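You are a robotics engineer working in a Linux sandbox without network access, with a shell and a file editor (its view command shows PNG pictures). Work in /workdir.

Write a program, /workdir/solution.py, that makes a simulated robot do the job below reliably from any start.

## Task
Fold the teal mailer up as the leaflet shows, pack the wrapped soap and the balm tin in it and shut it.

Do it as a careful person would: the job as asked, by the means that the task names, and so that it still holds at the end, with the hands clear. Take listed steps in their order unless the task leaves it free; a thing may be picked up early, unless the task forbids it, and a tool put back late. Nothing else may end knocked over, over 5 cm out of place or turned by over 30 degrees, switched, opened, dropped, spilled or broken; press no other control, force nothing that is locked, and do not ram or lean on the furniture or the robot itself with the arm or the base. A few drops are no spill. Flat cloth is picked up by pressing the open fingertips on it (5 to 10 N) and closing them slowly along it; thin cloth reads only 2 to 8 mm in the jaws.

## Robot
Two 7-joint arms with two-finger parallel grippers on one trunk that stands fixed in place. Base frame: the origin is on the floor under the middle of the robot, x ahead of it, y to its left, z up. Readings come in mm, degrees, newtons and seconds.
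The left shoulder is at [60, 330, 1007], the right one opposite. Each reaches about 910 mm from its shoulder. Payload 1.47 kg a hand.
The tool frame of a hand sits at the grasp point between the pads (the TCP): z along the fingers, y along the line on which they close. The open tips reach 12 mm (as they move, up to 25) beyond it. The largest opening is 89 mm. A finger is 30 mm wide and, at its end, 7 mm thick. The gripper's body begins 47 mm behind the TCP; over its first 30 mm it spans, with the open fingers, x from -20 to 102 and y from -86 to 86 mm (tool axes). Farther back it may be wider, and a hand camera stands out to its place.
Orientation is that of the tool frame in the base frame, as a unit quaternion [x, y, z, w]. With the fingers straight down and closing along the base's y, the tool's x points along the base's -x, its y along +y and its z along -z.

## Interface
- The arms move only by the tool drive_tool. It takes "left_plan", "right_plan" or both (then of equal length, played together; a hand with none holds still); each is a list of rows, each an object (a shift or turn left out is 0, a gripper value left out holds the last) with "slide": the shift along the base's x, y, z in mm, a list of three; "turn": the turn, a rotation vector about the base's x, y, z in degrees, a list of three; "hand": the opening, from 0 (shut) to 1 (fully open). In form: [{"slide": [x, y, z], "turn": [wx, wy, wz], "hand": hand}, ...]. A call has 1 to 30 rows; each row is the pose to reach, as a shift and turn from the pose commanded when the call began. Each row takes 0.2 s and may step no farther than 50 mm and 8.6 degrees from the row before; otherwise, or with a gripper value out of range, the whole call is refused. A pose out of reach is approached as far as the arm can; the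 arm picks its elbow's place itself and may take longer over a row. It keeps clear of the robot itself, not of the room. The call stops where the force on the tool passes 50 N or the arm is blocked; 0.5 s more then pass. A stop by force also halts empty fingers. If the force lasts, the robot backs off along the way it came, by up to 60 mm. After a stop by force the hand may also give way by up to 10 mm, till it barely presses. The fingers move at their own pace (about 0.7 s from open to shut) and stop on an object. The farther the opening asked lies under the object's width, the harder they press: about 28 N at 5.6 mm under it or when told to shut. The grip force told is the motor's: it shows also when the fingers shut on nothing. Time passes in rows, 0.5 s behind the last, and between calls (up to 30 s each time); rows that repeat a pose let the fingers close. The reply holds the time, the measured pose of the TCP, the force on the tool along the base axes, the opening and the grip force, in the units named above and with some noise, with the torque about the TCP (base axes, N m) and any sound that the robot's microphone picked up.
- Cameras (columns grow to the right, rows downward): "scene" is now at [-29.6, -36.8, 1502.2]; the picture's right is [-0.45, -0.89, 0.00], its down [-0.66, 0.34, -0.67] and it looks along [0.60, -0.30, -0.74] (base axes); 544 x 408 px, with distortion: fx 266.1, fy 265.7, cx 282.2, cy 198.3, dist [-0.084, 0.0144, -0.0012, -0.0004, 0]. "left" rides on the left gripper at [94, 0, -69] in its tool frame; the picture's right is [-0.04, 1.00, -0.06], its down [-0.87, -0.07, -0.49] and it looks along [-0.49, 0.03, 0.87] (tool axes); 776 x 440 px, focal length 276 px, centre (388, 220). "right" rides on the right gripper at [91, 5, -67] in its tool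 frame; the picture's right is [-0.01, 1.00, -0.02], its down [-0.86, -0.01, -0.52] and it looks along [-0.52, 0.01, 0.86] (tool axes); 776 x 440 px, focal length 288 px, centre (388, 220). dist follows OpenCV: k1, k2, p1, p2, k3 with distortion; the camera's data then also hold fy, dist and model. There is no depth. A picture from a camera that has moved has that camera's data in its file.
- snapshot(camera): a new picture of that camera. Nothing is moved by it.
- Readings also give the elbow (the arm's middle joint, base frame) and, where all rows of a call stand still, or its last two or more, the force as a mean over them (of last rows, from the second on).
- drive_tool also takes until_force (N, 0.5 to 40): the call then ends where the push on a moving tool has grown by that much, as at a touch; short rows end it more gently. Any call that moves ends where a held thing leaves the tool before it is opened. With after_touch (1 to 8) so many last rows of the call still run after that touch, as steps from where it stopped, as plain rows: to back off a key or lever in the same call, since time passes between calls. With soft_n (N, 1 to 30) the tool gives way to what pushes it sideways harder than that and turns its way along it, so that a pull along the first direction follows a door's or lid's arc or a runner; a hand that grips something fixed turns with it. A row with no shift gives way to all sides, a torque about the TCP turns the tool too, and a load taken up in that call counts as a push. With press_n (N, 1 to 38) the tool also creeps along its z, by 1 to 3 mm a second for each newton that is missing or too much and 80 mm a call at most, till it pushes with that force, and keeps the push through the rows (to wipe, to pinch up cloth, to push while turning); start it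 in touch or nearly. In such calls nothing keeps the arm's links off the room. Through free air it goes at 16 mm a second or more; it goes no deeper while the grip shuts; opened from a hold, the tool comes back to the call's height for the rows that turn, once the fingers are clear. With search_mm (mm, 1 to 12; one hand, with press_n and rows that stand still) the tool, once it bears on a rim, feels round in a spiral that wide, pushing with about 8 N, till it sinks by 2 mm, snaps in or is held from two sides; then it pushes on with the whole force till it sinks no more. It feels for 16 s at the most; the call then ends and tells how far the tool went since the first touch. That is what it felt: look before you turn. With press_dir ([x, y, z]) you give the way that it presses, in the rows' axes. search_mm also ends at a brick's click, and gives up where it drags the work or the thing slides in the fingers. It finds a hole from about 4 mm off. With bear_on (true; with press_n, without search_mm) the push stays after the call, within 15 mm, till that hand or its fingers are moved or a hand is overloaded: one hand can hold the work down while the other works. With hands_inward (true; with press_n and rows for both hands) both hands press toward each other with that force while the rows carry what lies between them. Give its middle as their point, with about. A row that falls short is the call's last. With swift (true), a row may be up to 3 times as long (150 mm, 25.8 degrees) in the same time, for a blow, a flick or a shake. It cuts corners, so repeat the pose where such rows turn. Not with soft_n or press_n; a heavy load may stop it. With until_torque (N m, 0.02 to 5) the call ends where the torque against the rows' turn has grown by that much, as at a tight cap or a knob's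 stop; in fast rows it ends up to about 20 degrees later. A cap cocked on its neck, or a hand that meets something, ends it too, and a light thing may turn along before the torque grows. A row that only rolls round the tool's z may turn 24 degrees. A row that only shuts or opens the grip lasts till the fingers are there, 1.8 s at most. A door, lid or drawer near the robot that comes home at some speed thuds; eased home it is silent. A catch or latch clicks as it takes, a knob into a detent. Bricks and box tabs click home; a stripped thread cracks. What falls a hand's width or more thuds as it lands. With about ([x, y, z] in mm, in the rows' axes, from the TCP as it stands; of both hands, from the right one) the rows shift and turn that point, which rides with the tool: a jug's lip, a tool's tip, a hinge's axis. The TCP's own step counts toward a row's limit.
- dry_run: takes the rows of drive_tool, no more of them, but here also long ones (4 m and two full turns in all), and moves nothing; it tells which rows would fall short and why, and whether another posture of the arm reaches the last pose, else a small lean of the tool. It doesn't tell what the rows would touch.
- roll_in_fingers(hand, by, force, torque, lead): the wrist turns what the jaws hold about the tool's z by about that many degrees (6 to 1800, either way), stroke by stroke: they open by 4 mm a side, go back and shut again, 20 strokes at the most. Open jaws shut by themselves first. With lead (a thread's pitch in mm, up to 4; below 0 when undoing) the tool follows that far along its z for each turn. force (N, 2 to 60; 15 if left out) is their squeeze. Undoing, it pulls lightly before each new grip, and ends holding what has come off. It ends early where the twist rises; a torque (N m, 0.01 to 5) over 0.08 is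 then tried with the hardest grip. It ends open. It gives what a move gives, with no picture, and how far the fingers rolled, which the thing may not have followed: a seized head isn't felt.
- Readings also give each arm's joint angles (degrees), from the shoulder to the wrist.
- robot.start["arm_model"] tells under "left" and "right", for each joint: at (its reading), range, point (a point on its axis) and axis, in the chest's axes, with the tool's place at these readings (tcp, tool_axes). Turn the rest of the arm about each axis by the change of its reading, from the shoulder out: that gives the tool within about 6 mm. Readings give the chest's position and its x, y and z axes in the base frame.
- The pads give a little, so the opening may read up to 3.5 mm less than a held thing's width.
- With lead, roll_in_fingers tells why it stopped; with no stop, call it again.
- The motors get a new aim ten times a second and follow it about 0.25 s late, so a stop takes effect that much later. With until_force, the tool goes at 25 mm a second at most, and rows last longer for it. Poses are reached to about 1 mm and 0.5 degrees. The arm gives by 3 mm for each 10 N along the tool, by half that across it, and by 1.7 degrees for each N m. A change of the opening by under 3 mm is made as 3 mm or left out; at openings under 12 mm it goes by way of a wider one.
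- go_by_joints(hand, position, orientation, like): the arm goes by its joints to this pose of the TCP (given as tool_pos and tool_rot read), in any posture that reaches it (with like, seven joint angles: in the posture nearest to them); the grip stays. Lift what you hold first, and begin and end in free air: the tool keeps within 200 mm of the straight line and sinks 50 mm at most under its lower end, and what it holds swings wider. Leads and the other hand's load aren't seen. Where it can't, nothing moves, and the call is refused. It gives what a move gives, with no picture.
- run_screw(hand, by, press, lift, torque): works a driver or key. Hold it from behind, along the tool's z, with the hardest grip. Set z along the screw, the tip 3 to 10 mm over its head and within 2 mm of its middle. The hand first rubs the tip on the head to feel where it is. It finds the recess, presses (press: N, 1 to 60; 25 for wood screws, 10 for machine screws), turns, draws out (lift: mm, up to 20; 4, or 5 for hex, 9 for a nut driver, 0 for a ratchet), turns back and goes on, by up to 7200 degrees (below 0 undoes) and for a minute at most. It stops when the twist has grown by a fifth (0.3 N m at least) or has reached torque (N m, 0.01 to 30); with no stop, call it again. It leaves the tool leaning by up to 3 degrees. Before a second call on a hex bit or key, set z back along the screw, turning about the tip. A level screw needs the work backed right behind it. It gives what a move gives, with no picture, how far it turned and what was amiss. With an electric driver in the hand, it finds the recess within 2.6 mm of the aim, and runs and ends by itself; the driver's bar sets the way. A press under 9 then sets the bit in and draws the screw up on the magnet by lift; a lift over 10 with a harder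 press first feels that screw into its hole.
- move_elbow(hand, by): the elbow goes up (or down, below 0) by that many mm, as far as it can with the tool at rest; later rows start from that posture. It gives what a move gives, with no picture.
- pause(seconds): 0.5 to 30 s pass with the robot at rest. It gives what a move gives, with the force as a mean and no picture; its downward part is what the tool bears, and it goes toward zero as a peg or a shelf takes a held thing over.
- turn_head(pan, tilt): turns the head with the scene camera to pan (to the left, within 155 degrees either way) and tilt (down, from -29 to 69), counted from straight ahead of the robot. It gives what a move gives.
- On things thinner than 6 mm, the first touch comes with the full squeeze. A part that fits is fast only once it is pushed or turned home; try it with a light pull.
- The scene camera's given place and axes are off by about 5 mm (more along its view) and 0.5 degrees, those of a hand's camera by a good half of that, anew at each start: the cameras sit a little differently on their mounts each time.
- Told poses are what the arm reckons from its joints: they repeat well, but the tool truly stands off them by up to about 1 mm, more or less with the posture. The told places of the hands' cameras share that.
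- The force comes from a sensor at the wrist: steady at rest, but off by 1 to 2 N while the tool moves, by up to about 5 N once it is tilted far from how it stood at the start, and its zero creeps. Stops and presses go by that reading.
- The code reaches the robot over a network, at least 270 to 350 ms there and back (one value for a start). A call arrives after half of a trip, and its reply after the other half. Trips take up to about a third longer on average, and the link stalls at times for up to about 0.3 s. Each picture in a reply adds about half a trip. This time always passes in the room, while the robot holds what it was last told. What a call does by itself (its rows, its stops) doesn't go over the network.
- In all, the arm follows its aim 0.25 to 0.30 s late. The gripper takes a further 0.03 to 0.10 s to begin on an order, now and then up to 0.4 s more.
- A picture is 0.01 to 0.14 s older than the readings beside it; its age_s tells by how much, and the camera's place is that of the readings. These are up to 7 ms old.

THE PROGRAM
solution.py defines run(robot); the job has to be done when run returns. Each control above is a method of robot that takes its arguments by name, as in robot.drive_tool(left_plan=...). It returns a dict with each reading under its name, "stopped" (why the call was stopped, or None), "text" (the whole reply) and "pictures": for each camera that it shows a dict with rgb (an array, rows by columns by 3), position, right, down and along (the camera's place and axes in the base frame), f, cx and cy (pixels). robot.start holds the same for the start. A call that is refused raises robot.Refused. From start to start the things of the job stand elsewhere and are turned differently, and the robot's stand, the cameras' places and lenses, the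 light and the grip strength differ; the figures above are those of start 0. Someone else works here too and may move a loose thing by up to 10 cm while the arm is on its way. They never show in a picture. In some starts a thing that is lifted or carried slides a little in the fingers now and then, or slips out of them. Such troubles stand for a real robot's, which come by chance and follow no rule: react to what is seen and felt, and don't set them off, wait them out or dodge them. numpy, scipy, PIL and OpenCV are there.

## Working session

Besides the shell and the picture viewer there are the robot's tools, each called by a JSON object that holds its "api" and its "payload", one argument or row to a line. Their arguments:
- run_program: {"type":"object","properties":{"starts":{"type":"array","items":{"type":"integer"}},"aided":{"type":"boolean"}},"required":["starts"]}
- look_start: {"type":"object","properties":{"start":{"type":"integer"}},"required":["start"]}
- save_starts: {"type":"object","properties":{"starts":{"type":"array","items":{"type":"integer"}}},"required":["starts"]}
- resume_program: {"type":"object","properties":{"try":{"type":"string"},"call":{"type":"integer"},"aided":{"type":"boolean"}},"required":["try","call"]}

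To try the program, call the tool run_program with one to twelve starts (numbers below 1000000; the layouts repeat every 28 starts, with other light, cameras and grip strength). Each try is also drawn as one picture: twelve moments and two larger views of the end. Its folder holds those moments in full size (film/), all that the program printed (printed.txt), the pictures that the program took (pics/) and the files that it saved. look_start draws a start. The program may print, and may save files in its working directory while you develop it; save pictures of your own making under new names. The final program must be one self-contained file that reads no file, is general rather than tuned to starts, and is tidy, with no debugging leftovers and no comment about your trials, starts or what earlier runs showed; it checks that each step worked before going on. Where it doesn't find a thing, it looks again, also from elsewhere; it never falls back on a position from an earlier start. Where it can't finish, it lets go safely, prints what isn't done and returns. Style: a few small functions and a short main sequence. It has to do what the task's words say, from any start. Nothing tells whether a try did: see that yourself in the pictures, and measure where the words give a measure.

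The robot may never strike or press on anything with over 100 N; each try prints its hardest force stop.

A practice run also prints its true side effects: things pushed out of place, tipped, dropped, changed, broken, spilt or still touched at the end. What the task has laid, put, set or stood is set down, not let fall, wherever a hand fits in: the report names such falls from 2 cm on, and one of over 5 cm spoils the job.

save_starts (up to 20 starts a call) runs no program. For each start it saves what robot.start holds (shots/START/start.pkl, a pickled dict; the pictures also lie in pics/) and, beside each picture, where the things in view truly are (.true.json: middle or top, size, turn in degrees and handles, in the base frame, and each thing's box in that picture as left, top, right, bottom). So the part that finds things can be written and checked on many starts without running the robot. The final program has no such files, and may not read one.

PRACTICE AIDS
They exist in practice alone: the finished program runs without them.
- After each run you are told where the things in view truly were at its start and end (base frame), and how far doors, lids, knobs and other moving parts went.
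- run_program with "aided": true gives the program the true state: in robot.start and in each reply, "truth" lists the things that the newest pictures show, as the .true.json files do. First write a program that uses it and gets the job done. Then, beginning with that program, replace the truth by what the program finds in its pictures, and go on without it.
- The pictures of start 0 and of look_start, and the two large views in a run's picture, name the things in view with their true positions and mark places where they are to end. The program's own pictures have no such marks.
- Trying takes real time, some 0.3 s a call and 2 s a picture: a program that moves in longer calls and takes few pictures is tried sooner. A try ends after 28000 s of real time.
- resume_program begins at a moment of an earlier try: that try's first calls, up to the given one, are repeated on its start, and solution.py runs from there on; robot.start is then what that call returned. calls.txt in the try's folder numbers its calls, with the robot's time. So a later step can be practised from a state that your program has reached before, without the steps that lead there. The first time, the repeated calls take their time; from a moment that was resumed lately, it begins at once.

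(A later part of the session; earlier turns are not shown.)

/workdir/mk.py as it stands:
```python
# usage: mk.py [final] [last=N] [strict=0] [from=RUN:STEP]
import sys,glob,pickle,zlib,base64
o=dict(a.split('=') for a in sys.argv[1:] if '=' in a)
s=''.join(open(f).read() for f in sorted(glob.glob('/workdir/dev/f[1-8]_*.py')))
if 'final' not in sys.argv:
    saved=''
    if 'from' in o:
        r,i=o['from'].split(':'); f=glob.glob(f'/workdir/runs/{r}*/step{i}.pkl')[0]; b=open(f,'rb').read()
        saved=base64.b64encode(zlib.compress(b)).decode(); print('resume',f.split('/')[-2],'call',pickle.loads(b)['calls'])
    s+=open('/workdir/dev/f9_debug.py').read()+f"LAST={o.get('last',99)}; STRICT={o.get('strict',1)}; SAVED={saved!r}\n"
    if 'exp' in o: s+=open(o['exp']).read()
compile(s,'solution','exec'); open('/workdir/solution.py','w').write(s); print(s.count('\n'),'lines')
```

```bash
cd /workdir; cat dev/f5_fold.py
```

```text
# ---------------------------------------------------------------- laying the flat card ready

def standby_pose(hand, from_wall=150):
    """A place above the hand's side of the flat card, from which its camera looks down on it."""
    mailer, table = hand.cell.mailer, hand.cell.table
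    point = mailer.origin + turn(0, 0, mailer['yaw']) @ PIVOT + table.axes @ (0, -240 * hand.side, 170)
    point += table.axes[:, 1] * max(0, from_wall - table.inside(point)[1])
    point += table.axes[:, 0] * (np.clip(hand.reach(point), 450, 590) - hand.reach(point))
    return np.r_[point, hand.bearing(point), 0, 0, 0]


def look_at_table(cell):
    views = cell.look()
    cell.table.survey(views, cell.mailer)
    cell.table.spot_goods(views, cell.mailer)


def find_card(cell):
    """Finds the flat card, turning the head if need be, and maps the table around it."""
    views = [View(camera, picture) for camera, picture in cell.robot.start['pictures'].items()]
    for pan in (0, -40, 40, None):
        cell.mailer = Mailer()
        cell.mailer.search(views, np.arange(-270, 90, 12))
        if cell.mailer.fit(views):
            cell.table.survey(views, cell.mailer)
            cell.table.spot_goods(views, cell.mailer)
            return True
        if pan is not None:
            cell.robot.turn_head(pan=pan, tilt=52)
            views = [cell.view(camera) for camera in ('scene', 'left', 'right')]
    return False


def calibrate(cell):
    """Looks again with both hands turned round and feels the card, which tells the cameras' errors."""
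    left, right = cell.hands[LEFT], cell.hands[RIGHT]
    away = cell.table.axes[:, 1] * max(0, 220 - cell.table.inside(right.pose[:3])[1])
    unwind = np.clip(right.bearing(right.pose[:3]) - right.pose[3], -30, 30)
    cell.drive({left: [opened(left.pose, 0)], right: [opened(right.pose + np.r_[away, unwind, 0, 0, 0], 0)]})
    left.swing(standby_pose(left))
    right.swing(standby_pose(right, from_wall=260))
    look_at_table(cell)
    hand = cell.hands[int(leading_side(cell.mailer.origin))]
    cell.hands[-hand.side].travel(standby_pose(cell.hands[-hand.side]), 170)
    hand.travel(np.r_[cell.mailer.origin + (0, 0, 18), hand.bearing(cell.mailer.origin), 0, 0, 0], 100)
    felt = hand.touch(32)
    if felt:
        hand.stay(4, press_n=3, press_dir=DOWN)
        cell.mailer.measure('z', cell.mailer['z'] + hand.tips()[2] - THICK, 0.3)
    hand.travel(standby_pose(hand), 100)
    look_at_table(cell)
    return felt


def slide_poses(hand, way):
    """The poses of a hand whose open fingertips ride on the side flap on its own side of the card."""
    flap = hand.side * np.sign(-sin(way[len(way) // 2, 2]) or 1)
    points = np.c_[way[:, :2] + 122 * flap * np.c_[cos(way[:, 2]), sin(way[:, 2])], [hand.cell.mailer['z']] * len(way)]
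    middle = len(way) // 2
    cameras = way[:, 2] - way[middle, 2] + wrapped(way[middle, 2], hand.bearing(points[middle]) + 20 * hand.side, 180)
    return np.c_[points, cameras, [(0, 0, WIDEST)] * len(way)]


def slide_stroke(cell, way):
    hand = min(cell.hands.values(), key=lambda hand: max(abs(hand.reach(pose[:3]) - 500) for pose in slide_poses(hand, way)))
    poses = slide_poses(hand, way)
    cell.hands[-hand.side].travel(standby_pose(cell.hands[-hand.side]), 170)
    hand.travel(np.r_[raised(poses[0], 110)[:3], hand.pose[3:6], WIDEST], 110)
    hand.swing(raised(poses[0], 110))
    hand.travel(raised(poses[0], 10), 10)
    hand.touch(14)
    hand.stay(4, press_n=14, press_dir=DOWN, bear_on=True)
    hand.go(*(hand.pose + poses - poses[0]), press_n=14, press_dir=DOWN, bear_on=True)
    hand.rise(110)
    cell.mailer.state.update(zip(('x', 'y', 'yaw'), way[-1]))
    hand.swing(np.r_[hand.pose[:3], hand.bearing(hand.pose[:3]), 0, 0, 0])
    hand.travel(standby_pose(hand), 110)


def lay_ready(cell):
    """Slides the flat card, stroke by stroke, to where both hands can work on it."""
    for tolerance in range(12, 32, 2):
        way = plan_slide(cell.table, cell.mailer, cell.shoulders)
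        if np.linalg.norm(way[-1, :2] - way[0, :2]) < tolerance and abs(way[-1, 2] - way[0, 2]) < 5:
            cell.lead = int(leading_side(cell.mailer.origin))
            cell.station = station_near(cell.mailer.origin, cell.shoulders)
            return True
        slide_stroke(cell, ndimage.uniform_filter1d(np.r_[way[:1], way[:20], way[:20][-1:]], 3, 0, mode='nearest'))
        cell.table.spot_goods(cell.look(), cell.mailer)
    return False


# ---------------------------------------------------------------- holding the work

def hold_down(hand, x, y, camera, lean):
    """Pins the card to the table with the shut fingers, leaning less where the wrist would come straight."""
    bend = hand.chain.solve(hand.at(x, y, 0, camera, lean))[0][5]
    lean = np.clip(lean[0] + bend - 16, 0, lean[0]), lean[1]
    hand.park(camera)
    hand.travel(hand.at(x, y, 18, camera, lean), 100)
    if not hand.touch(22):
        raise Failed('no card under the holding hand')
    hand.holding = 'down'
    hand.stay(10, press_n=32, press_dir=DOWN, bear_on=True, soft_n=2)
    hand.stay(3, press_n=32, press_dir=DOWN, bear_on=True)


def hold_ears(hand):
    """Pinches the tips of the two ears on its side."""
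    def at(x, z, opening):
        return hand.at(x, 1 - (z - 20) * sin(5), z, FORWARD, (0, -5), opening)

    hand.travel(at(97, 70, 21), 110)
    hand.go(at(97, 26, 21), at(94, 26, 17), *[at(91, 26, 12)] * 2, at(90, 20, 12), *[at(90, 20, 0)] * 4, step=6)
    hand.holding = 'ears'
    if not 1.5 < hand.read('opening') < 6:
        raise Failed('the ears are not between the fingers')


def hold_upright(hand):
    """Sets a fingertip on each ear and draws them in, down and together, so that both walls stand upright."""
    def at(x, z, opening, behind=0):
        return hand.at(x, behind / 2 - 1, z + behind / 3, OUTWARD, opening=opening + behind)

    sag = np.clip(72 - hand.cell.mailer['back'], 0, 15)
    hand.travel(at(99, 66, 50, sag), 120)
    if not hand.touch(16):
        raise Failed('no ears under the holding hand')
    hand.go(at(98, 56, 50, sag), at(92, 54, 46, sag), at(90, 50, 37), at(90, 44, 24), *[at(90, 39, 13)] * 2, step=1.2)
    hand.holding = 'down'
    borne = 42 < hand.tips()[2] < 52
    hand.go(at(90, 45, 21), step=1.2)
    hand.cell.look(('back', (88, 74)))
    if not borne or hand.cell.mailer['back'] < 80:
        raise Failed('the walls do not come upright')


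def rock_walls(hand, rise=0):
    """Rocks the walls that a hand holds upright, so that the top of a side wall drops in between them."""
    if hand.holding == 'down':
        pose, sway = raised(hand.pose, rise), hand.at(0, 2.5, 0, 0) - hand.at(0, 0, 0, 0)
        hand.go(pose + sway, pose - sway, hand.pose, step=0.6)


def hold_wall(hand, y, z):
    """Grips the finished side wall."""
    def at(height, opening):
        return hand.at(89.5, y - (height - z) * sin(8), height, FORWARD, (0, -8), opening)

    hand.park(FORWARD)
    hand.travel(at(80, 30), 100)
    hand.go(at(z, 30), step=6, until_force=8)
    hand.holding = 'wall'
    if not 6 < hand.grip(0) < 14:
        raise Failed('the side wall is not between the fingers')
    shift_box(hand.cell, *hand.cell.station)


def shift_box(cell, x, y, yaw):
    """Brings the box, which one hand grips, to this place; the other hand keeps beside it."""
    mailer = cell.mailer
    shift, angle = np.array([x, y, mailer['z']]) - mailer.origin, yaw - mailer['yaw']
    spin = turn(0, 0, angle)

    def along(pose):
        return np.r_[mailer.origin + shift + spin @ (pose[:3] - mailer.origin), pose[3] + angle, spin[:2, :2] @ pose[4:6], pose[6]]

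    if np.linalg.norm(shift) > 15 or abs(angle) > 3:
        cell.drive({hand: [along(hand.pose)] for hand in cell.hands.values()}, step=6)
        mailer.state.update(x=x, y=y, yaw=yaw)


def let_go(hand):
    """Ends whatever hold the hand has, with the work standing on the table, and withdraws."""
    if hand.holding in ('ears', 'wall'):
        if hand.cell.lift:
            hand.go(raised(hand.pose, -hand.cell.lift), step=3, until_force=8)
            hand.cell.note_lift(0)
        hand.holding = None
        hand.grip(22)
    elif hand.holding in (SOAP, TIN):
        hand.holding = None
        if hand.read('opening') > hand.pose[6] + 3:
            hand.go(raised(hand.pose, 3 - hand.tips()[2]), step=2, until_force=4)
        hand.grip(hand.read('opening') + 10)
    hand.holding = None
    if hand.cell.station is None:
        hand.rise(170)
    else:
        hand.park()


# ---------------------------------------------------------------- folding the tray

class Flap:
    """Pushes the front (end=-1) or back (end=1) wall round its crease, with the fingers' narrow sides."""

    def __init__(self, hand, end, x, lean=15, opening=0):
        self.hand, self.end, self.x, self.lean, self.opening = hand, end, x, lean, opening
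        self.length, self.camera = (153, 72) if end > 0 else (58.2, FORWARD)

    def at(self, out, z, twist=-4, leaning=1):
        return self.hand.at(self.x, self.end * (HALF_WIDTH + 15 + out), z, self.camera + self.end * twist,
                            (self.lean * leaning, 0), self.opening)

    def pushing(self, angle, overlap, preload=0):
        """The fingertips reach by overlap past the flap's edge, and are aimed by preload into it."""
        if angle <= 90:
            out, z = self.length * cos(angle), self.length * sin(angle) - overlap
        else:
            out, z = (self.length - overlap) * cos(angle), (self.length - overlap) * sin(angle)
        return self.at(out + THICK / 2 * sin(angle) - preload, z + THICK / 2 * (1 - cos(angle)))

    def swing(self, start, end, overlap):
        self.hand.go(*[self.pushing(angle, overlap, 2) for angle in np.arange(end, start - 1, -3)[::-1]])

    def pry(self, force, angle):
        """Raises the flat flap. One finger presses on its edge and lifts it a little by friction;
        the other, which has stayed on the table, then takes it over."""
        hand, inward = self.hand, self.at(0, 0) - self.at(1, 0)
        hand.travel(self.at(self.length + 9, 6, 4, 0), 6)
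        hand.touch(12, force=2)
        hand.go(hand.pose, hand.pose + inward * (8 + 0.4 * force), step=1, press_n=3, press_dir=DOWN, bear_on=True)
        lift = [self.at(self.length, 6 * share, 4, share) for share in np.linspace(0, 1, 10)]
        change = [self.at(self.length, 6, twist) for twist in range(4, -5, -2)]
        push = [self.pushing(np.degrees(np.arcsin(z / self.length)), z / 22, np.interp(z, (15, 45), (0, -2)))
                for z in np.linspace(8, self.length * sin(angle), 30)]
        for poses in (lift, change, push):
            missing = force - self.end * hand.force()[1]
            hand.go(*(hand.pose + inward * np.clip(0.5 * missing, 0, 3) + poses - poses[0]))
        hand.cell.wait(3)
        hand.go(*[self.pushing(a, 10, -8) for a in np.linspace(angle, 20, 4)], self.at(self.length + 12, 10), step=25)
        hand.sync()


def fold_front(cell, lead):
    holder, worker = cell.hands[lead], cell.hands[-lead]
    worker.park(FORWARD)
    hold_down(holder, 35, 0, BACKWARD, (22, 12))
    cell.look()
    flap = Flap(worker, -1, 22, lean=0)
    worker.travel(flap.at(72, 6), 90)
    if cell.mailer['front'] < 15:
        Flap(worker, -1, -33, opening=22).pry(11, 55)
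    worker.go(flap.at(70, 6))
    flap.swing(15, 90, 8)
    flap.swing(93, 140, 12)
    cell.wait(8)
    worker.go(flap.at(3, 50), flap.at(45, 50), step=10)
    worker.park()
    let_go(holder)
    cell.look(('front', (82, 60, 35, 5)))
    return cell.mailer['front'] > 70


def raise_back(cell, lead):
    """Lifts the back wall with the lid on it half way, by the far edge of a wing."""
    holder, worker = cell.hands[-lead], cell.hands[lead]
    worker.park(75)
    hold_down(holder, 15, 15, 255, (15, -10))
    cell.look()
    flap = Flap(worker, 1, 104)
    worker.go(worker.at(170, 225, 90, 75), flap.at(165, 40), flap.at(165, 6))
    if cell.mailer['back'] < 8:
        Flap(worker, 1, 104, opening=22).pry(7, 45)
    flap.swing(10, 88, 16)
    cell.wait(3)
    worker.go(*[flap.pushing(a, 16) for a in range(80, 39, -10)], worker.at(190, 220, 110, 75), step=25)
    worker.park()
    cell.look(('back', (40, 20, 5, 60, 80)), ('lid', (4,)))
    let_go(holder)
    return cell.mailer['back'] > 25


def fold_back(cell, lead):
    holder, worker = cell.hands[-lead], cell.hands[lead]
    worker.park(75)
    hold_down(holder, 185, 0, 240, (12, -4))
    cell.look()
    flap = Flap(worker, 1, 104)
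    worker.go(worker.at(190, 215, 80, 75), flap.at(160, 50))
    worker.sync()
    flap.swing(36, 145, 32)
    cell.wait(8)
    worker.go(*[flap.pushing(a, 32) for a in range(140, 59, -10)], worker.at(190, 140, 110, 75), step=25)
    worker.park()
    cell.look(('back', (81, 60, 38)))
    return cell.mailer['back'] > 70


def fold_ear(hand, end):
    """Pushes the back (end=1) or front (end=-1) ear well past square, so that it stays turned in."""
    camera, lean, last = (-15, (28, -26), 70) if end > 0 else (OUTWARD, (15, 0), 75)

    def at(x, y, z=30):
        return hand.at(x, end * y, z, camera, lean)

    hand.go(at(150, 88, 64), at(144, 88, 45), at(136, 88))
    hand.sync()
    hand.go(at(136, 70), at(133, 52), at(121, 37), at(105, 26), step=7)
    hand.go(at(88, 23), at(80, 26), at(last, 29), step=4)
    hand.cell.wait(5)
    hand.go(at(95, 15), at(130, 10, 36), hand.at(160, 0, 75, OUTWARD, (15, 0)), step=20)


def refold_ears(hand):
    """Draws both ears past square once more, from above, so that their tips stand close together again."""
    def at(x, y, z):
        return hand.at(x, y - (z - 40) * sin(5), z, FORWARD, (8, -5), 30)

    hold_down(hand.cell.hands[-hand.side], 55, -8, OUTWARD, (10, -4))
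    for last, y in ((44, 23), (51, -18)):
        hand.travel(at(98, y, 85), 85)
        hand.go(*[at(98, y, 42)] * 2, at(75, y, 36), at(last, y, 36), step=5)
        hand.cell.wait(5)
        hand.go(*[at(90, y, 42)] * 2, at(90, y, 85), step=10)
    clear_hands(hand.cell)
    hand.cell.look()


def hold_aloft(cell, side):
    """Lifts the box by the ears of one side."""
    holder = cell.hands[side]
    if holder.holding != 'ears':
        clear_hands(cell)
        holder.park(FORWARD)
        cell.look()
        if side in cell.pinched:
            refold_ears(holder)
        cell.pinched.add(side)
        hold_ears(holder)
        holder.go(raised(holder.pose, 47), step=6)
        cell.note_lift(47)
        shift_box(cell, *cell.station)


def fold_ears(cell, side, aloft):
    holder, worker = cell.hands[-side], cell.hands[side]
    if aloft:
        hold_aloft(cell, -side)
    else:
        clear_hands(cell)
        cell.look()
        hold_down(holder, 55, -8, OUTWARD, (10, -4))
    worker.park(OUTWARD)
    cell.look()
    fold_ear(worker, 1)
    fold_ear(worker, -1)
    ears = [('back ear', side), ('front ear', side)]
    cell.look(*[(ear, (80, 45, 5)) for ear in ears])
    worker.park()
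    return min(cell.mailer[ear] for ear in ears) > 60


def raise_side(cell, side):
    """Bends the outer wall up; the box is held aloft so that a finger gets under the flap."""
    worker = cell.hands[side]
    hold_aloft(cell, -side)
    worker.park(255)
    cell.look()

    def at(angle, radius):
        return worker.at(HALF_LENGTH + 15 + radius * cos(angle), -8, radius * sin(angle) - 17, 250)

    worker.travel(at(0, 135), 75)
    worker.go(at(0, 119), step=2)
    worker.go(*[at(a, 118) for a in range(2, 107, 2)])
    cell.wait(6)
    worker.go(*[at(a, 125) for a in range(100, 39, -10)], at(45, 158), step=25)
    worker.park()
    cell.look((('outer', side), (49, 25, 0)), (('top', side), (17,)), (('inner', side), (1,)))
    return cell.mailer['outer', side] > 35


def at_side_wall(hand, x, z, opening, lean=0):
    return hand.at(x, -8 - z * sin(4), z, FORWARD - max(0, x - 125) / 8 - 1.3 * lean, (lean, -4), opening)


def on_inner_wall(angle):
    """The X and z of the spot where a finger bears on the inner wall when it is tipped in by this angle."""
    top = min(90, 0.65 * angle)
    return (HALF_LENGTH - 7 * sin(top) - 38 * sin(angle) + THICK / 2 * cos(angle),
            61 + 7 * cos(top) + 38 * cos(angle) + THICK / 2 * sin(angle))


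def tip_inner_wall(hand):
    """With the back of a finger, pushes the outer wall upright and tips the inner wall over the ears."""
    at = partial(at_side_wall, hand)
    first = np.clip(hand.cell.mailer['outer', hand.side] - 8, 15, 35)
    arc = [(HALF_LENGTH + 14 + 121 * cos(a), 121 * sin(a) - 15) for a in np.linspace(first, 85, 14)]
    hand.go(*[at(arc[0][0] + 36, z, 0) for z in (140, arc[0][1] + 6)])
    hand.sync()
    hand.go(*[at(x, z, 0) for x, z in arc], step=8)
    hand.go(*[at(125, 106, 45)] * 3, *[at(x + 29, z, 45) for x, z in map(on_inner_wall, range(0, 91, 15))], step=5)
    hand.cell.curled.add(hand.side)


def catch_curled_wall(hand):
    """Stands up a side that has sprung back curled: one finger behind the outer wall, one on the inner wall."""
    at = partial(at_side_wall, hand)
    hand.travel(at(150, 98, 55, 13), 130)
    hand.go(at(118, 54, 55, 13), at(100, 52, 55, 13), at(84, 53, 50, 7), at(75, 52, 45), step=3)


def roll_inner_wall(hand, holder):
    """Pinches the inner wall down against the ears."""
    at = partial(at_side_wall, hand)
    closing = [at((x + 97) / 2, z, 97 - x) for x, z in map(on_inner_wall, range(105, 151, 15))]
    hand.go(*closing[:2], step=4)
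    rock_walls(holder)
    hand.go(*closing[2:], step=4)
    if hand.force()[2] < 9:
        hand.go(at(82, 10, 31), at(84, 10, 24), at(86, 10, 17), at(88, 10, 10), *[at(89, 10, 0)] * 3, step=3)
    if not 7 < hand.read('opening') < 14:
        hand.grip(hand.read('opening') + 25)
        raise Failed('the inner wall does not lie against the ears')
    hand.go(*[at(89.5, 12, 12.5)] * 3)
    rock_walls(holder)
    hand.go(*[at(89.5, 12, 26)] * 3, at(89.5, 75, 26))


def press_top(hand, holder, rocks=()):
    """Presses on the top of a rolled side wall, so that its tabs click into the floor."""
    hand.go(*[at_side_wall(hand, 87, z, 0) for z in (75, 75, 75, 70)])
    if hand.touch(14):
        hand.stay(6, press_n=5, press_dir=DOWN, bear_on=True)
        for rise in rocks:
            if hand.cell.clicks < 2:
                rock_walls(holder, rise)
        hand.stay(6, press_n=16, press_dir=DOWN)
    hand.park()


def stays_rolled(cell, side):
    clear_hands(cell)
    cell.look((('top', side), (72,)), (('inner', side), (107,)), (('outer', side), (90, 50, 30)))
    return cell.mailer['outer', side] > 80


def free_top(hand, holder):
    """Eases the front wall out from under the top of a side wall that has come to rest on its edge."""
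    def at(y, z):
        return hand.at(68, y, z, FORWARD)

    hold_down(holder, 55, -8, OUTWARD, (10, -4))
    hand.travel(at(-22, 48), 100)
    hand.go(at(-44, 48), step=1, until_force=12)
    hand.go(at(-30, 48), *[at(-22, 80)] * 2)


def lock_side(cell, side, other_done):
    """Rolls the inner wall in and presses on its top till the tabs click into the floor."""
    holder, worker = cell.hands[-side], cell.hands[side]
    clear_hands(cell)
    holder.park(FORWARD if other_done else OUTWARD)
    worker.park(FORWARD)
    if side in cell.curled:
        for panel, angle in (('top', 50), ('inner', 48)):
            cell.mailer.expect((panel, side), angle, 8)
    cell.look((('outer', side), (50, 30, 90)))
    if other_done:
        hold_wall(holder, -8, 25)
    else:
        hold_upright(holder)
    cell.look((('outer', side), (45, 25, 90)))
    if side in cell.curled:
        catch_curled_wall(worker)
    else:
        cell.clicks = 0
        tip_inner_wall(worker)
    roll_inner_wall(worker, holder)
    press_top(worker, holder, rocks=(0, -3, 2))
    if cell.clicks < 2 and not other_done and stays_rolled(cell, side):
        free_top(worker, holder)
        press_top(worker, holder)
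    if cell.clicks < 2:
        return False
    for panel in ('front', 'back', *[(name, side) for name in ('front ear', 'back ear', 'outer', 'top', 'inner')]):
        cell.mailer.expect(panel, 90, 0.01)
    return True
```

```bash
cd /workdir; sed 's/ q\[[^]]*\]//' runs/110_start137/log.txt | grep -v "park/\|travel/rise" | cut -c1-200 | head -50; echo; sed 's/ q\[[^]]*\]//' runs/101_start123/log.txt | grep -v "park/\|travel/rise" | grep -A22 "== 6" | cut -c1-200; cat dev/f7_run.py
```

```text
== 9 raise the left outer wall call 189
  look195 [524.7,-122.8,732.4,-102.1]  c0.05 |  D[0,1,0] 0
#201 692s hold_down/travel:723 l[55.1,-7.9,17.8] F[-0.6,0.3,0.1] o0  D[0,1,0] 0
#202 696s hold_down/touch:712 l[55.1,-7.5,6.5] F[-0.4,0.5,1.2] o0  D[0,1,0] 0
#203 699s refold_ears/hold_down:965 l[54.0,-5.0,5.0] F[-0.9,-0.9,29.9] o0  D[1,4,0] 0
#204 700s refold_ears/hold_down:966 l[54.0,-5.0,5.0] F[-0.6,-2.2,31.5] o0  D[1,4,0] 0
#205 703s refold_ears/travel:723 r[98.3,15.3,85.3] F[-0.4,-0.4,0.5] o30 H[0,-2,32]  D[1,4,0] 0
#206 708s hold_aloft/refold_ears:1175 r[50.4,20.5,36.4] F[0.6,-0.3,0.0] o30 H[0,-2,32] rbe=127 D[1,4,0] 0
#207 714s hold_aloft/refold_ears:1176 H[-1,-2,32]  D[1,4,0] 0
#208 717s hold_aloft/refold_ears:1177 r[90.0,16.6,85.3] F[-0.5,0.1,0.5] o30 H[0,-2,31] rbe=75 D[1,4,0] 0
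#209 719s refold_ears/travel:723 r[97.8,-21.7,85.0] F[-0.7,-0.1,0.5] o30 H[-1,-2,32]  D[1,4,0] 0
#210 724s hold_aloft/refold_ears:1175 r[51.0,-18.0,36.3] F[0.5,-0.2,0.4] o30 H[0,-2,31] rfe=135 D[1,4,0] 0
#211 730s hold_aloft/refold_ears:1176 H[-1,-2,31]  D[1,4,0] 0
#212 733s hold_aloft/refold_ears:1177 r[89.3,-20.9,84.1] F[0.2,-0.5,0.5] o30 H[-1,-2,31] rfe=80 D[1,4,0] 0
  look217 [523.1,-121.0,732.4,-101.5]  c0.08 |  D[0,2,0] 1
#221 750s hold_ears/travel:723 r[96.7,-3.3,70.0] F[0.0,-0.2,0.6] o21  D[0,2,0] 1
#222 755s hold_aloft/hold_ears:975 r[89.7,1.0,19.8] F[-0.9,0.4,1.6] o3 fw=71 rbe=87 rfe=87 D[-2,1,1] 1
#223 758s raise_side/hold_aloft:1193 r[89.7,0.6,67.1] F[-0.5,-0.2,0.0] o3  D[-2,0,46] 1 t1
  look225 [520.6,-119.4,779.4,-100.5] rfe:78/88 rbe:76/87 c0.05 |  D[-1,2,-2] -1 t1
#229 770s raise_side/travel:723 l[243.4,-8.3,-16.9] F[-0.4,0.3,0.3] o0 H[-1,0,0]  D[-1,2,-2] -1 t1
#230 773s checked/raise_side:1227 l[227.8,-7.5,-17.0] F[2.2,0.3,0.1] o0 H[2,0,0] rbe=90 rfe=91 D[3,3,-2] -1 t1
#231 780s checked/raise_side:1228 l[167.6,-8.2,86.0] F[2.0,0.2,1.7] o0 H[2,0,-2] liw=13 low=47 lwt=14 D[4,2,-3] 0 t2
#232 786s checked/raise_side:1228 l[75.6,-8.2,96.6] F[1.5,0.2,1.1] o0 H[1,0,-1] lbe=106 lfe=109 low=96 D[2,2,-1] 0
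#233 792s checked/raise_side:1229 H[1,0,-1] H[2,0,1]  D[2,2,-1] 0
#234 795s checked/raise_side:1230 l[220.4,-8.2,94.3] F[-0.1,0.3,-0.2] o0 H[-1,0,0] lfe=79 liw=1 low=54 lwt=1 D[1,4,0] -1
  look235 [521.8,-122.1,779.4,-101.1] rfe:78/90 rbe:76/90 lwt:11/1 c0.04 |  D[-1,2,-1] 0 t1
== 10 lock the right inner wall call 238
#240 805s withdraw/let_go:1038 r[88.4,1.7,-26.4] F[-0.6,-0.4,0.7] o3  D[-1,2,-46] 0
#241 807s let_go/grip:707 r[88.5,1.5,20.0] F[-0.4,-0.6,0.2] o22 rbe=79 rfe=80 D[-1,2,0] 0
  look248 [523.1,-120.4,732.4,-101.0] liw:-8/1 c0.09 |  D[0,1,0] -0
#252 829s hold_upright/travel:723 l[99.1,1.3,67.5] F[-0.1,0.3,0.4] o55  D[0,1,0] -0
#253 832s hold_upright/touch:712 l[99.1,1.3,60.2] F[-0.3,0.1,1.5] o55  D[0,2,0] -0
#254 872s lock_side/hold_upright:990 l[88.7,2.0,46.4] F[0.3,-0.8,10.2] o13 bw=91 fw=92 lbe=89 lfe=90 l=-4 D[0,2,0] -0
#255 874s lock_side/hold_upright:993 l[89.4,0.4,47.5] F[-0.4,0.2,4.8] o21 fw=89 D[0,2,0] -0
  look255 [523.8,-119.5,732.4,-101.3] fw:75/89 lfe:80/89 lbe:79/89 lwt:9/1 liw:-6/1 c0.10 |  D[1,1,0] 0
  look257 [523.8,-119.4,732.4,-101.3] fw:75/89 lfe:79/89 lbe:80/89 lwt:10/1 liw:-6/1 c0.10 | bw=90 fw=89 lbe=89 lfe=89 low=53 l=-4 rbe=75 rfe=80 row=45 D[1,1,0] 0
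#260 879s lock_side/tip_inner_wall:1252 r[242.6,-12.1,60.9] F[-0.5,-0.3,1.0] o0 H[0,0,5]  D[1,1,0] 0
#261 886s lock_side/tip_inner_wall:1254 r[121.1,-14.9,104.8] F[0.1,-0.7,1.0] o0 H[0,1,5] rfe=89 riw=2 row=82 rwt=3 D[1,1,1] 0
#262 887s lock_side/tip_inner_wall:1254 r[117.2,-15.0,105.0] F[0.2,-0.5,0.7] o0 H[0,0,6] rbe=89 D[1,1,1] 0
#263 892s lock_side/tip_inner_wall:1255 r[77.6,-12.0,66.3] F[0.1,0.1,2.8] o46 H[0,0,5] riw=12 row=90 rwt=74 D[1,1,0] 0
#264 895s lock_side/roll_inner_wall:1270 r[74.4,-10.9,45.8] F[-0.2,-1.8,3.5] o46 H[0,0,5] riw=14 rwt=100 D[1,1,0] 0
#265 899s roll_inner_wall/rock_walls:1003 l[88.6,-1.5,48.0] F[0.7,-0.5,4.9] o21  D[1,1,0] 0
#266 902s lock_side/roll_inner_wall:1272 r[80.7,-9.2,30.3] F[-1.0,-0.1,3.8] o31 H[0,0,5] riw=44 D[1,1,0] 0
#267 905s lock_side/roll_inner_wall:1274 r[89.0,-7.7,11.3] F[-0.1,-0.1,5.3] o9 H[0,0,6] lbe=86 lfe=88 low=52 riw=109 rwt=71 D[-1,2,0] 0
#268 907s lock_side/roll_inner_wall:1278 r[89.5,-8.7,11.1] F[-1.1,-0.7,0.5] o12 H[-1,0,6] riw=102 rwt=77 D[-1,2,1] 0
#269 912s roll_inner_wall/rock_walls:1003 l[88.3,-1.9,47.9] F[-0.2,-0.3,5.5] o21 riw=99 rwt=80 D[-1,2,0] 0
#270 914s lock_side/roll_inner_wall:1280 r[89.4,-13.8,74.7] F[-0.8,-0.4,0.5] o26 H[0,0,5]  D[-1,2,0] 0
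  !#270 lock_side/roll_inner_wall:1280 heard: click,click
#271 916s lock_side/press_top:1285 r[86.2,-12.9,69.8] F[-0.4,-0.2,1.1] o0 H[0,0,6]  D[-1,2,0] 0
#272 918s press_top/touch:712 r[86.1,-12.8,64.4] F[-0.4,-0.5,1.1] o0 H[0,0,2]  D[-1,2,0] 0

== 6 turn in the left ears call 106
  look109 [413.4,-26.4,746.5,-83.6]  c0.02 |  D[1,0,1] 1
#115 286s hold_down/travel:723 r[55.5,-8.7,17.9] F[-0.3,0.3,0.2] o0 l=1 D[1,0,1] 1
#116 290s hold_down/touch:712 r[55.4,-8.3,5.7] F[-0.3,-0.1,1.1] o0  D[1,0,1] 1
#117 293s fold_ears/hold_down:964 r[55.2,-7.4,4.5] F[-0.8,-2.0,30.5] o0  D[0,1,1] 1
#118 294s fold_ears/hold_down:965 r[55.2,-7.4,4.5] F[-0.6,-3.0,32.6] o0  D[0,1,1] 1
  look120 [413.8,-25.7,746.5,-83.6]  c0.02 |  D[0,0,1] 1
#123 306s fold_ears/fold_ear:1159 l[135.7,88.6,29.5] F[0.4,0.4,-0.2] o0 H[-1,-3,32]  D[0,0,1] 1
#124 309s fold_ears/fold_ear:1161 l[105.4,25.6,29.6] F[1.4,0.8,-0.5] o0 H[-1,-3,32] bw=92 lbe=88 D[0,0,1] 1
#125 312s fold_ears/fold_ear:1162 l[75.0,28.3,30.2] F[1.1,-0.1,0.3] o0 H[-1,-3,32] bw=78 lbe=133 D[0,0,1] 1
#126 318s fold_ears/fold_ear:1163 H[-1,-3,32]  D[1,0,1] 1
#127 321s fold_ears/fold_ear:1164 l[159.7,-0.2,75.1] F[0.3,0.4,-0.3] o0 H[0,-3,33] lbe=77 D[1,0,1] 1
#128 323s fold_ears/fold_ear:1159 l[136.1,-88.6,29.7] F[0.3,0.4,-0.2] o0 H[-1,-3,32]  D[1,0,1] 1
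#129 326s fold_ears/fold_ear:1161 l[105.3,-25.5,30.8] F[1.2,0.1,-0.1] o0 H[-1,-3,32] lfe=90 D[1,0,1] 1
#130 329s fold_ears/fold_ear:1162 l[74.8,-29.1,29.9] F[1.1,0.7,0.0] o0 H[0,-2,33] fw=80 lfe=138 D[1,0,1] 1
#131 335s fold_ears/fold_ear:1163 H[0,-2,32]  D[1,0,1] 1
#132 338s fold_ears/fold_ear:1164 l[160.7,0.0,75.3] F[0.5,0.4,-0.2] o0 H[0,-3,33] lfe=80 D[1,0,1] 1
  look132 [413.9,-26.0,746.5,-83.6]  c0.04 |  D[1,0,1] 1
== 7 turn in the right ears call 136
  look141 [412.0,-28.4,746.5,-83.5]  c0.05 |  D[0,0,1] -0
#145 362s hold_ears/travel:723 l[96.8,-3.4,69.2] F[0.4,0.4,0.0] o21  D[0,0,1] -0
#146 366s hold_aloft/hold_ears:974 l[89.4,1.3,21.1] F[0.0,-0.1,2.2] o3 lbe=89 lfe=89 D[2,1,1] 1
#147 369s fold_ears/hold_aloft:1175 l[90.0,1.1,68.1] F[0.5,0.2,-0.4] o3  D[1,0,47] 1


# ---------------------------------------------------------------- the job

def withdraw(hand):
    try:
        let_go(hand)
    except Slipped as trouble:
        print(trouble)
        let_go(hand)


def clear_hands(cell):
    """Takes the working hand out of the way first, then the holding one."""
    worker, holder = sorted(cell.hands.values(), key=lambda hand: hand.holding is not None)
    try:
        withdraw(worker)
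    finally:
        withdraw(holder)


def attempt(cell, step, *arguments):
    """Runs a step until its own check passes: five times at the most, and not again after two hard stops."""
    cell.hard_stops = 0
    for _ in range(5):
        try:
            if step(cell, *arguments):
                return True
        except (Failed, cell.robot.Refused) as trouble:
            print(f'{step.__name__}: {trouble}')
        with suppress(Failed):
            clear_hands(cell)
        if cell.hard_stops >= 2:
            break
    return False


def steps(cell):
    yield 'find the mailer', find_card
    yield 'measure the table', calibrate
    yield 'lay the card ready', lay_ready
    lead = cell.lead
    yield 'fold the front wall', fold_front, lead
    yield 'raise the back wall', raise_back, lead
    yield 'fold the back wall', fold_back, lead
    for side in (LEFT, RIGHT):
        yield f'turn in the {HAND[side]} ears', fold_ears, side, side == RIGHT
    for side in (RIGHT, LEFT):
        yield f'raise the {HAND[side]} outer wall', raise_side, side
    for side in (lead, -lead):
        yield f'lock the {HAND[side]} inner wall', lock_side, side, side != lead
    for name, end in ((SOAP, LEFT), (TIN, RIGHT)):
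        yield f'pack the {name}', pack, name, end
    for side in HAND:
        yield f'fold the {HAND[side]} wing', fold_wing, side
    yield 'fold the tuck flap', fold_tuck, lead
    yield 'lower the lid', lower_lid
    yield 'tuck the flap in', tuck_in, lead
    yield 'press the lid shut', press_shut, lead


def run(robot):
    cell = Cell(robot)
    for what, step, *arguments in steps(cell):
        if not attempt(cell, step, *arguments):
            print(f'Not done: could not {what}, so the mailer is not packed and shut.')
            return
    print('The mailer is folded, packed and shut.')
```

```bash
cd /workdir; python3 mk.py final; cp solution.py dev/final_112.py; grep -n "open(\|pickle\|truth" solution.py; python3 -m pyflakes solution.py 2>&1 | head
```

```text
1712 lines
python3.13: No module named pyflakes
```

{"api": "run_program", "payload": {
  "starts": [139,140,141,142,143,144,145,146,147,165]
}}

```text
start 139: the program ran to its end; ended at 1144 s after 499 calls; force stops 0; side effects: none; picture: runs/112_start139/film.png
truly, at the start (base frame, mm): teal mailer middle [533.0, 164.0, 739.0], turned -53.0 degrees; wrapped soap middle [650.0, -151.0, 747.0], turned -42.0 degrees; teal mailer inside top [537.0, 166.0, 740.0], turned -53.0 degrees; balm tin middle [809.0, -23.0, 747.0], turned 107.0 degrees; teal mailer right front ear middle [535.0, 21.0, 739.0], turned to -0.0 degrees (shut 90.0, open 0.0); teal mailer left wall top middle [439.0, 288.0, 739.0], turned to 0.0 degrees (shut 90.0, open 0.0); teal mailer left inner wall middle [420.0, 314.0, 739.0], turned to 0.0 degrees (shut 90.0, open 0.0); teal mailer left outer wall middle [459.0, 262.0, 739.0], turned to -0.0 degrees (shut 90.0, open 0.0); teal mailer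 left back ear middle [532.0, 306.0, 739.0], turned to 0.0 degrees (shut 90.0, open 0.0); teal mailer left front ear middle [397.0, 204.0, 739.0], turned to -0.0 degrees (shut 90.0, open 0.0); teal mailer front wall middle [465.0, 112.0, 739.0], turned to 0.0 degrees (shut 90.0, open 0.0); teal mailer right inner wall middle [647.0, 13.0, 739.0], turned to 0.0 degrees (shut 90.0, open 0.0); teal mailer right wall top middle [627.0, 39.0, 739.0], turned to 0.0 degrees (shut 90.0, open 0.0); scrap tin middle [390.0, 464.0, 752.0], turned -66.0 degrees; teal mailer right outer wall middle [608.0, 65.0, 739.0], turned to -0.0 degrees (shut 90.0, open 0.0); teal mailer left lid wing middle [607.0, 350.0, 739.0], turned to 0.0 degrees (shut 90.0, open 0.0)
truly, at the end (base frame, mm): teal mailer left wall top middle [574.0, 223.0, 798.0], turned to 90.6 degrees (shut 90.0, open 0.0); teal mailer right wall top middle [597.0, 44.0, 798.0], turned to 89.6 degrees (shut 90.0, open 0.0); teal mailer left outer wall middle [574.0, 226.0, 768.0], turned to 89.5 degrees (shut 90.0, open 0.0); teal mailer left lid wing middle [576.0, 215.0, 774.0], turned to 89.0 degrees (shut 90.0, open 0.0); teal mailer right outer wall middle [597.0, 41.0, 768.0], turned to 89.5 degrees (shut 90.0, open 0.0); teal mailer right lid wing middle [597.0, 52.0, 774.0], turned to 89.0 degrees (shut 90.0, open 0.0); teal mailer left inner wall middle [575.0, 219.0, 769.0], turned to 88.7 degrees (shut 90.0, open 0.0); teal mailer lid middle [586.0, 133.0, 795.0], turned to 91.5 degrees (shut 90.0, open 0.0); teal mailer front wall middle [529.0, 126.0, 768.0], turned to 89.5 degrees (shut 90.0, open 0.0); teal mailer tuck flap middle [532.0, 127.0, 767.0], turned to 88.1 degrees (shut 90.0, open 0.0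); teal mailer back wall middle [641.0, 140.0, 768.0], turned to 90.9 degrees (shut 90.0, open 0.0); scrap tin middle [390.0, 464.0, 752.0], turned -66.0 degrees; chrome dome middle [344.0, 597.0, 831.0], turned -60.0 degrees; leaflet middle [881.0, 465.0, 870.0], turned -70.0 degrees
truly, parts that move: teal mailer right front ear turns from 90 (shut) to 0 (open) degrees: -0 at the start, -7.4 to 131 on the way, 89.5 at the end; teal mailer left wall top turns from 90 (shut) to 0 (open) degrees: 0 at the start, 0 to 99.5 on the way, 90.6 at the end; teal mailer left inner wall turns from 90 (shut) to 0 (open) degrees: 0 at the start, 0 to 108.2 on the way, 88.7 at the end; teal mailer left outer wall turns from 90 (shut) to 0 (open) degrees: -0 at the start, -0 to 94.5 on the way, 89.5 at the end; teal mailer left back ear turns from 90 (shut) to 0 (open) degrees: 0 at the start, -5.6 to 138.1 on the way, 89.5 at the end; teal mailer left front ear turns from 90 (shut) to 0 (open) degrees: -0 at the start, -7.4 to 135 on the way, 89.5 at the end; teal mailer front wall turns from 90 (shut) to 0 (open) degrees: 0 at the start, 0 to 138.4 on the way, 89.5 at the end; teal mailer right inner wall turns from 90 (shut) to 0 (open) degrees: 0 at the start, 0 to 108.9 on the way, 89.7 at the end
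The mailer is folded, packed and shut.

start 140: the program ran to its end; ended at 1107 s after 481 calls; force stops 0; side effects: none; picture: runs/112_start140/film.png
truly, at the start (base frame, mm): teal mailer middle [549.0, -199.0, 743.0], turned -97.0 degrees; wrapped soap middle [693.0, -447.0, 751.0], turned 5.0 degrees; teal mailer inside top [553.0, -199.0, 745.0], turned -97.0 degrees; balm tin middle [452.0, -505.0, 751.0], turned 14.0 degrees; teal mailer left front ear middle [478.0, -75.0, 743.0], turned to -0.0 degrees (shut 90.0, open 0.0); teal mailer left inner wall middle [571.0, -12.0, 743.0], turned to 0.0 degrees (shut 90.0, open 0.0); teal mailer left wall top middle [567.0, -44.0, 743.0], turned to 0.0 degrees (shut 90.0, open 0.0); teal mailer left outer wall middle [563.0, -77.0, 743.0], turned to -0.0 degrees (shut 90.0, open 0.0); scrap tin middle [573.0, 130.0, 755.0], turned -70.0 degrees; teal mailer right front ear middle [451.0, -303.0, 743.0], turned to -0.0 degrees (shut 90.0, open 0.0); teal mailer front wall middle [464.0, -189.0, 743.0], turned to 0.0 degrees (shut 90.0, open 0.0); teal mailer left back ear middle [646.0, -95.0, 743.0], turned to 0.0 degrees (shut 90.0, open 0.0); teal mailer right inner wall middle [527.0, -386.0, 743.0], turned to 0.0 degrees (shut 90.0, open 0.0); teal mailer right wall top middle [531.0, -354.0, 743.0], turned to 0.0 degrees (shut 90.0, open 0.0); knurled top nut middle [622.0, 296.0, 879.0], turned -95.0 degrees; chrome handle middle [590.0, 299.0, 862.0], turned -95.0 degrees
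truly, at the end (base frame, mm): teal mailer right wall top middle [528.0, -251.0, 803.0], turned to 85.3 degrees (shut 90.0, open 0.0); teal mailer left wall top middle [576.0, -77.0, 802.0], turned to 92.7 degrees (shut 90.0, open 0.0); teal mailer right outer wall middle [527.0, -254.0, 773.0], turned to 89.5 degrees (shut 90.0, open 0.0); teal mailer right lid wing middle [531.0, -243.0, 778.0], turned to 89.0 degrees (shut 90.0, open 0.0); teal mailer left outer wall middle [577.0, -73.0, 773.0], turned to 89.5 degrees (shut 90.0, open 0.0); teal mailer left lid wing middle [575.0, -84.0, 779.0], turned to 89.0 degrees (shut 90.0, open 0.0); scrap tin middle [574.0, 132.0, 755.0], turned -70.0 degrees; teal mailer lid middle [553.0, -164.0, 800.0], turned to 91.5 degrees (shut 90.0, open 0.0); teal mailer front wall middle [497.0, -148.0, 773.0], turned to 89.4 degrees (shut 90.0, open 0.0); teal mailer back wall middle [606.0, -178.0, 773.0], turned to 90.9 degrees (shut 90.0, open 0.0); knurled top nut middle [622.0, 296.0, 879.0], turned -95.0 degrees; chrome handle middle [590.0, 299.0, 862.0], turned -95.0 degrees; chrome dome middle [622.0, 296.0, 835.0], turned -95.0 degrees
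truly, parts that move: teal mailer left front ear turns from 90 (shut) to 0 (open) degrees: -0 at the start, -4.5 to 136.9 on the way, 89.5 at the end; teal mailer left inner wall turns from 90 (shut) to 0 (open) degrees: 0 at the start, 0 to 108.2 on the way, 86.6 at the end; teal mailer left wall top turns from 90 (shut) to 0 (open) degrees: 0 at the start, -0.3 to 99.3 on the way, 92.7 at the end; teal mailer left outer wall turns from 90 (shut) to 0 (open) degrees: -0 at the start, -0 to 94.2 on the way, 89.5 at the end; teal mailer right front ear turns from 90 (shut) to 0 (open) degrees: -0 at the start, -4.5 to 132.6 on the way, 89.5 at the end; teal mailer front wall turns from 90 (shut) to 0 (open) degrees: 0 at the start, 0 to 137 on the way, 89.4 at the end; teal mailer left back ear turns from 90 (shut) to 0 (open) degrees: 0 at the start, -5 to 138 on the way, 89.6 at the end; teal mailer right inner wall turns from 90 (shut) to 0 (open) degrees: 0 at the start, 0 to 108.6 on the way, 94 at the end
The mailer is folded, packed and shut.

start 141: the program ran to its end; ended at 1185 s after 505 calls; force stops 0; side effects: none; picture: runs/112_start141/film.png
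truly, at the start (base frame, mm): teal mailer middle [590.0, -203.0, 746.0], turned -38.0 degrees; wrapped soap middle [683.0, -433.0, 755.0], turned -142.0 degrees; teal mailer inside top [592.0, -199.0, 748.0], turned -38.0 degrees; balm tin middle [419.0, -312.0, 753.0], turned -85.0 degrees; teal mailer left inner wall middle [442.0, -86.0, 746.0], turned to 0.0 degrees (shut 90.0, open 0.0); teal mailer left wall top middle [468.0, -106.0, 746.0], turned to 0.0 degrees (shut 90.0, open 0.0); teal mailer left outer wall middle [493.0, -126.0, 746.0], turned to -0.0 degrees (shut 90.0, open 0.0); scrap tin middle [408.0, 132.0, 759.0], turned -77.0 degrees; teal mailer left back ear middle [552.0, -65.0, 746.0], turned to 0.0 degrees (shut 90.0, open 0.0); teal mailer left front ear middle [447.0, -198.0, 746.0], turned to -0.0 degrees (shut 90.0, open 0.0); teal mailer front wall middle [537.0, -270.0, 746.0], turned to 0.0 degrees (shut 90.0, open 0.0); teal mailer left lid wing middle [615.0, -4.0, 746.0], turned to 0.0 degrees (shut 90.0, open 0.0); teal mailer right front ear middle [628.0, -340.0, 746.0], turned to -0.0 degrees (shut 90.0, open 0.0); knurled top nut middle [476.0, 339.0, 881.0], turned -84.0 degrees; chrome handle middle [444.0, 335.0, 865.0], turned -84.0 degrees; teal mailer back wall middle [643.0, -135.0, 746.0], turned to -0.0 degrees (shut 90.0, open 0.0)
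truly, at the end (base frame, mm): teal mailer right wall top middle [526.0, -222.0, 805.0], turned to 89.5 degrees (shut 90.0, open 0.0); teal mailer left wall top middle [566.0, -46.0, 805.0], turned to 90.2 degrees (shut 90.0, open 0.0); teal mailer right outer wall middle [526.0, -225.0, 776.0], turned to 89.5 degrees (shut 90.0, open 0.0); teal mailer right lid wing middle [529.0, -214.0, 781.0], turned to 89.0 degrees (shut 90.0, open 0.0); teal mailer right inner wall middle [527.0, -218.0, 776.0], turned to 89.8 degrees (shut 90.0, open 0.0); teal mailer left outer wall middle [567.0, -43.0, 776.0], turned to 89.5 degrees (shut 90.0, open 0.0); teal mailer left lid wing middle [565.0, -54.0, 781.0], turned to 89.0 degrees (shut 90.0, open 0.0); teal mailer left inner wall middle [565.0, -49.0, 776.0], turned to 89.2 degrees (shut 90.0, open 0.0); teal mailer lid middle [547.0, -134.0, 803.0], turned to 91.5 degrees (shut 90.0, open 0.0); teal mailer front wall middle [491.0, -121.0, 775.0], turned to 89.5 degrees (shut 90.0, open 0.0); scrap tin middle [408.0, 132.0, 759.0], turned -77.0 degrees; teal mailer back wall middle [601.0, -146.0, 776.0], turned to 90.9 degrees (shut 90.0, open 0.0); knurled top nut middle [476.0, 339.0, 881.0], turned -84.0 degrees; chrome handle middle [444.0, 335.0, 865.0], turned -84.0 degrees; chrome dome middle [476.0, 339.0, 838.0], turned -84.0 degrees
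truly, parts that move: teal mailer left inner wall turns from 90 (shut) to 0 (open) degrees: 0 at the start, 0 to 108.6 on the way, 89.2 at the end; teal mailer left wall top turns from 90 (shut) to 0 (open) degrees: 0 at the start, -0.4 to 99.5 on the way, 90.2 at the end; teal mailer left outer wall turns from 90 (shut) to 0 (open) degrees: -0 at the start, -0 to 94.4 on the way, 89.5 at the end; teal mailer left back ear turns from 90 (shut) to 0 (open) degrees: 0 at the start, -4 to 137.2 on the way, 89.5 at the end; teal mailer left front ear turns from 90 (shut) to 0 (open) degrees: -0 at the start, -4.7 to 136.7 on the way, 89.5 at the end; teal mailer front wall turns from 90 (shut) to 0 (open) degrees: 0 at the start, 0 to 137.1 on the way, 89.5 at the end; teal mailer left lid wing turns from 90 (shut) to 0 (open) degrees: 0 at the start, 0 to 131.8 on the way, 89 at the end; teal mailer right front ear turns from 90 (shut) to 0 (open) degrees: -0 at the start, -4.7 to 130.1 on the way, 89.5 at the end
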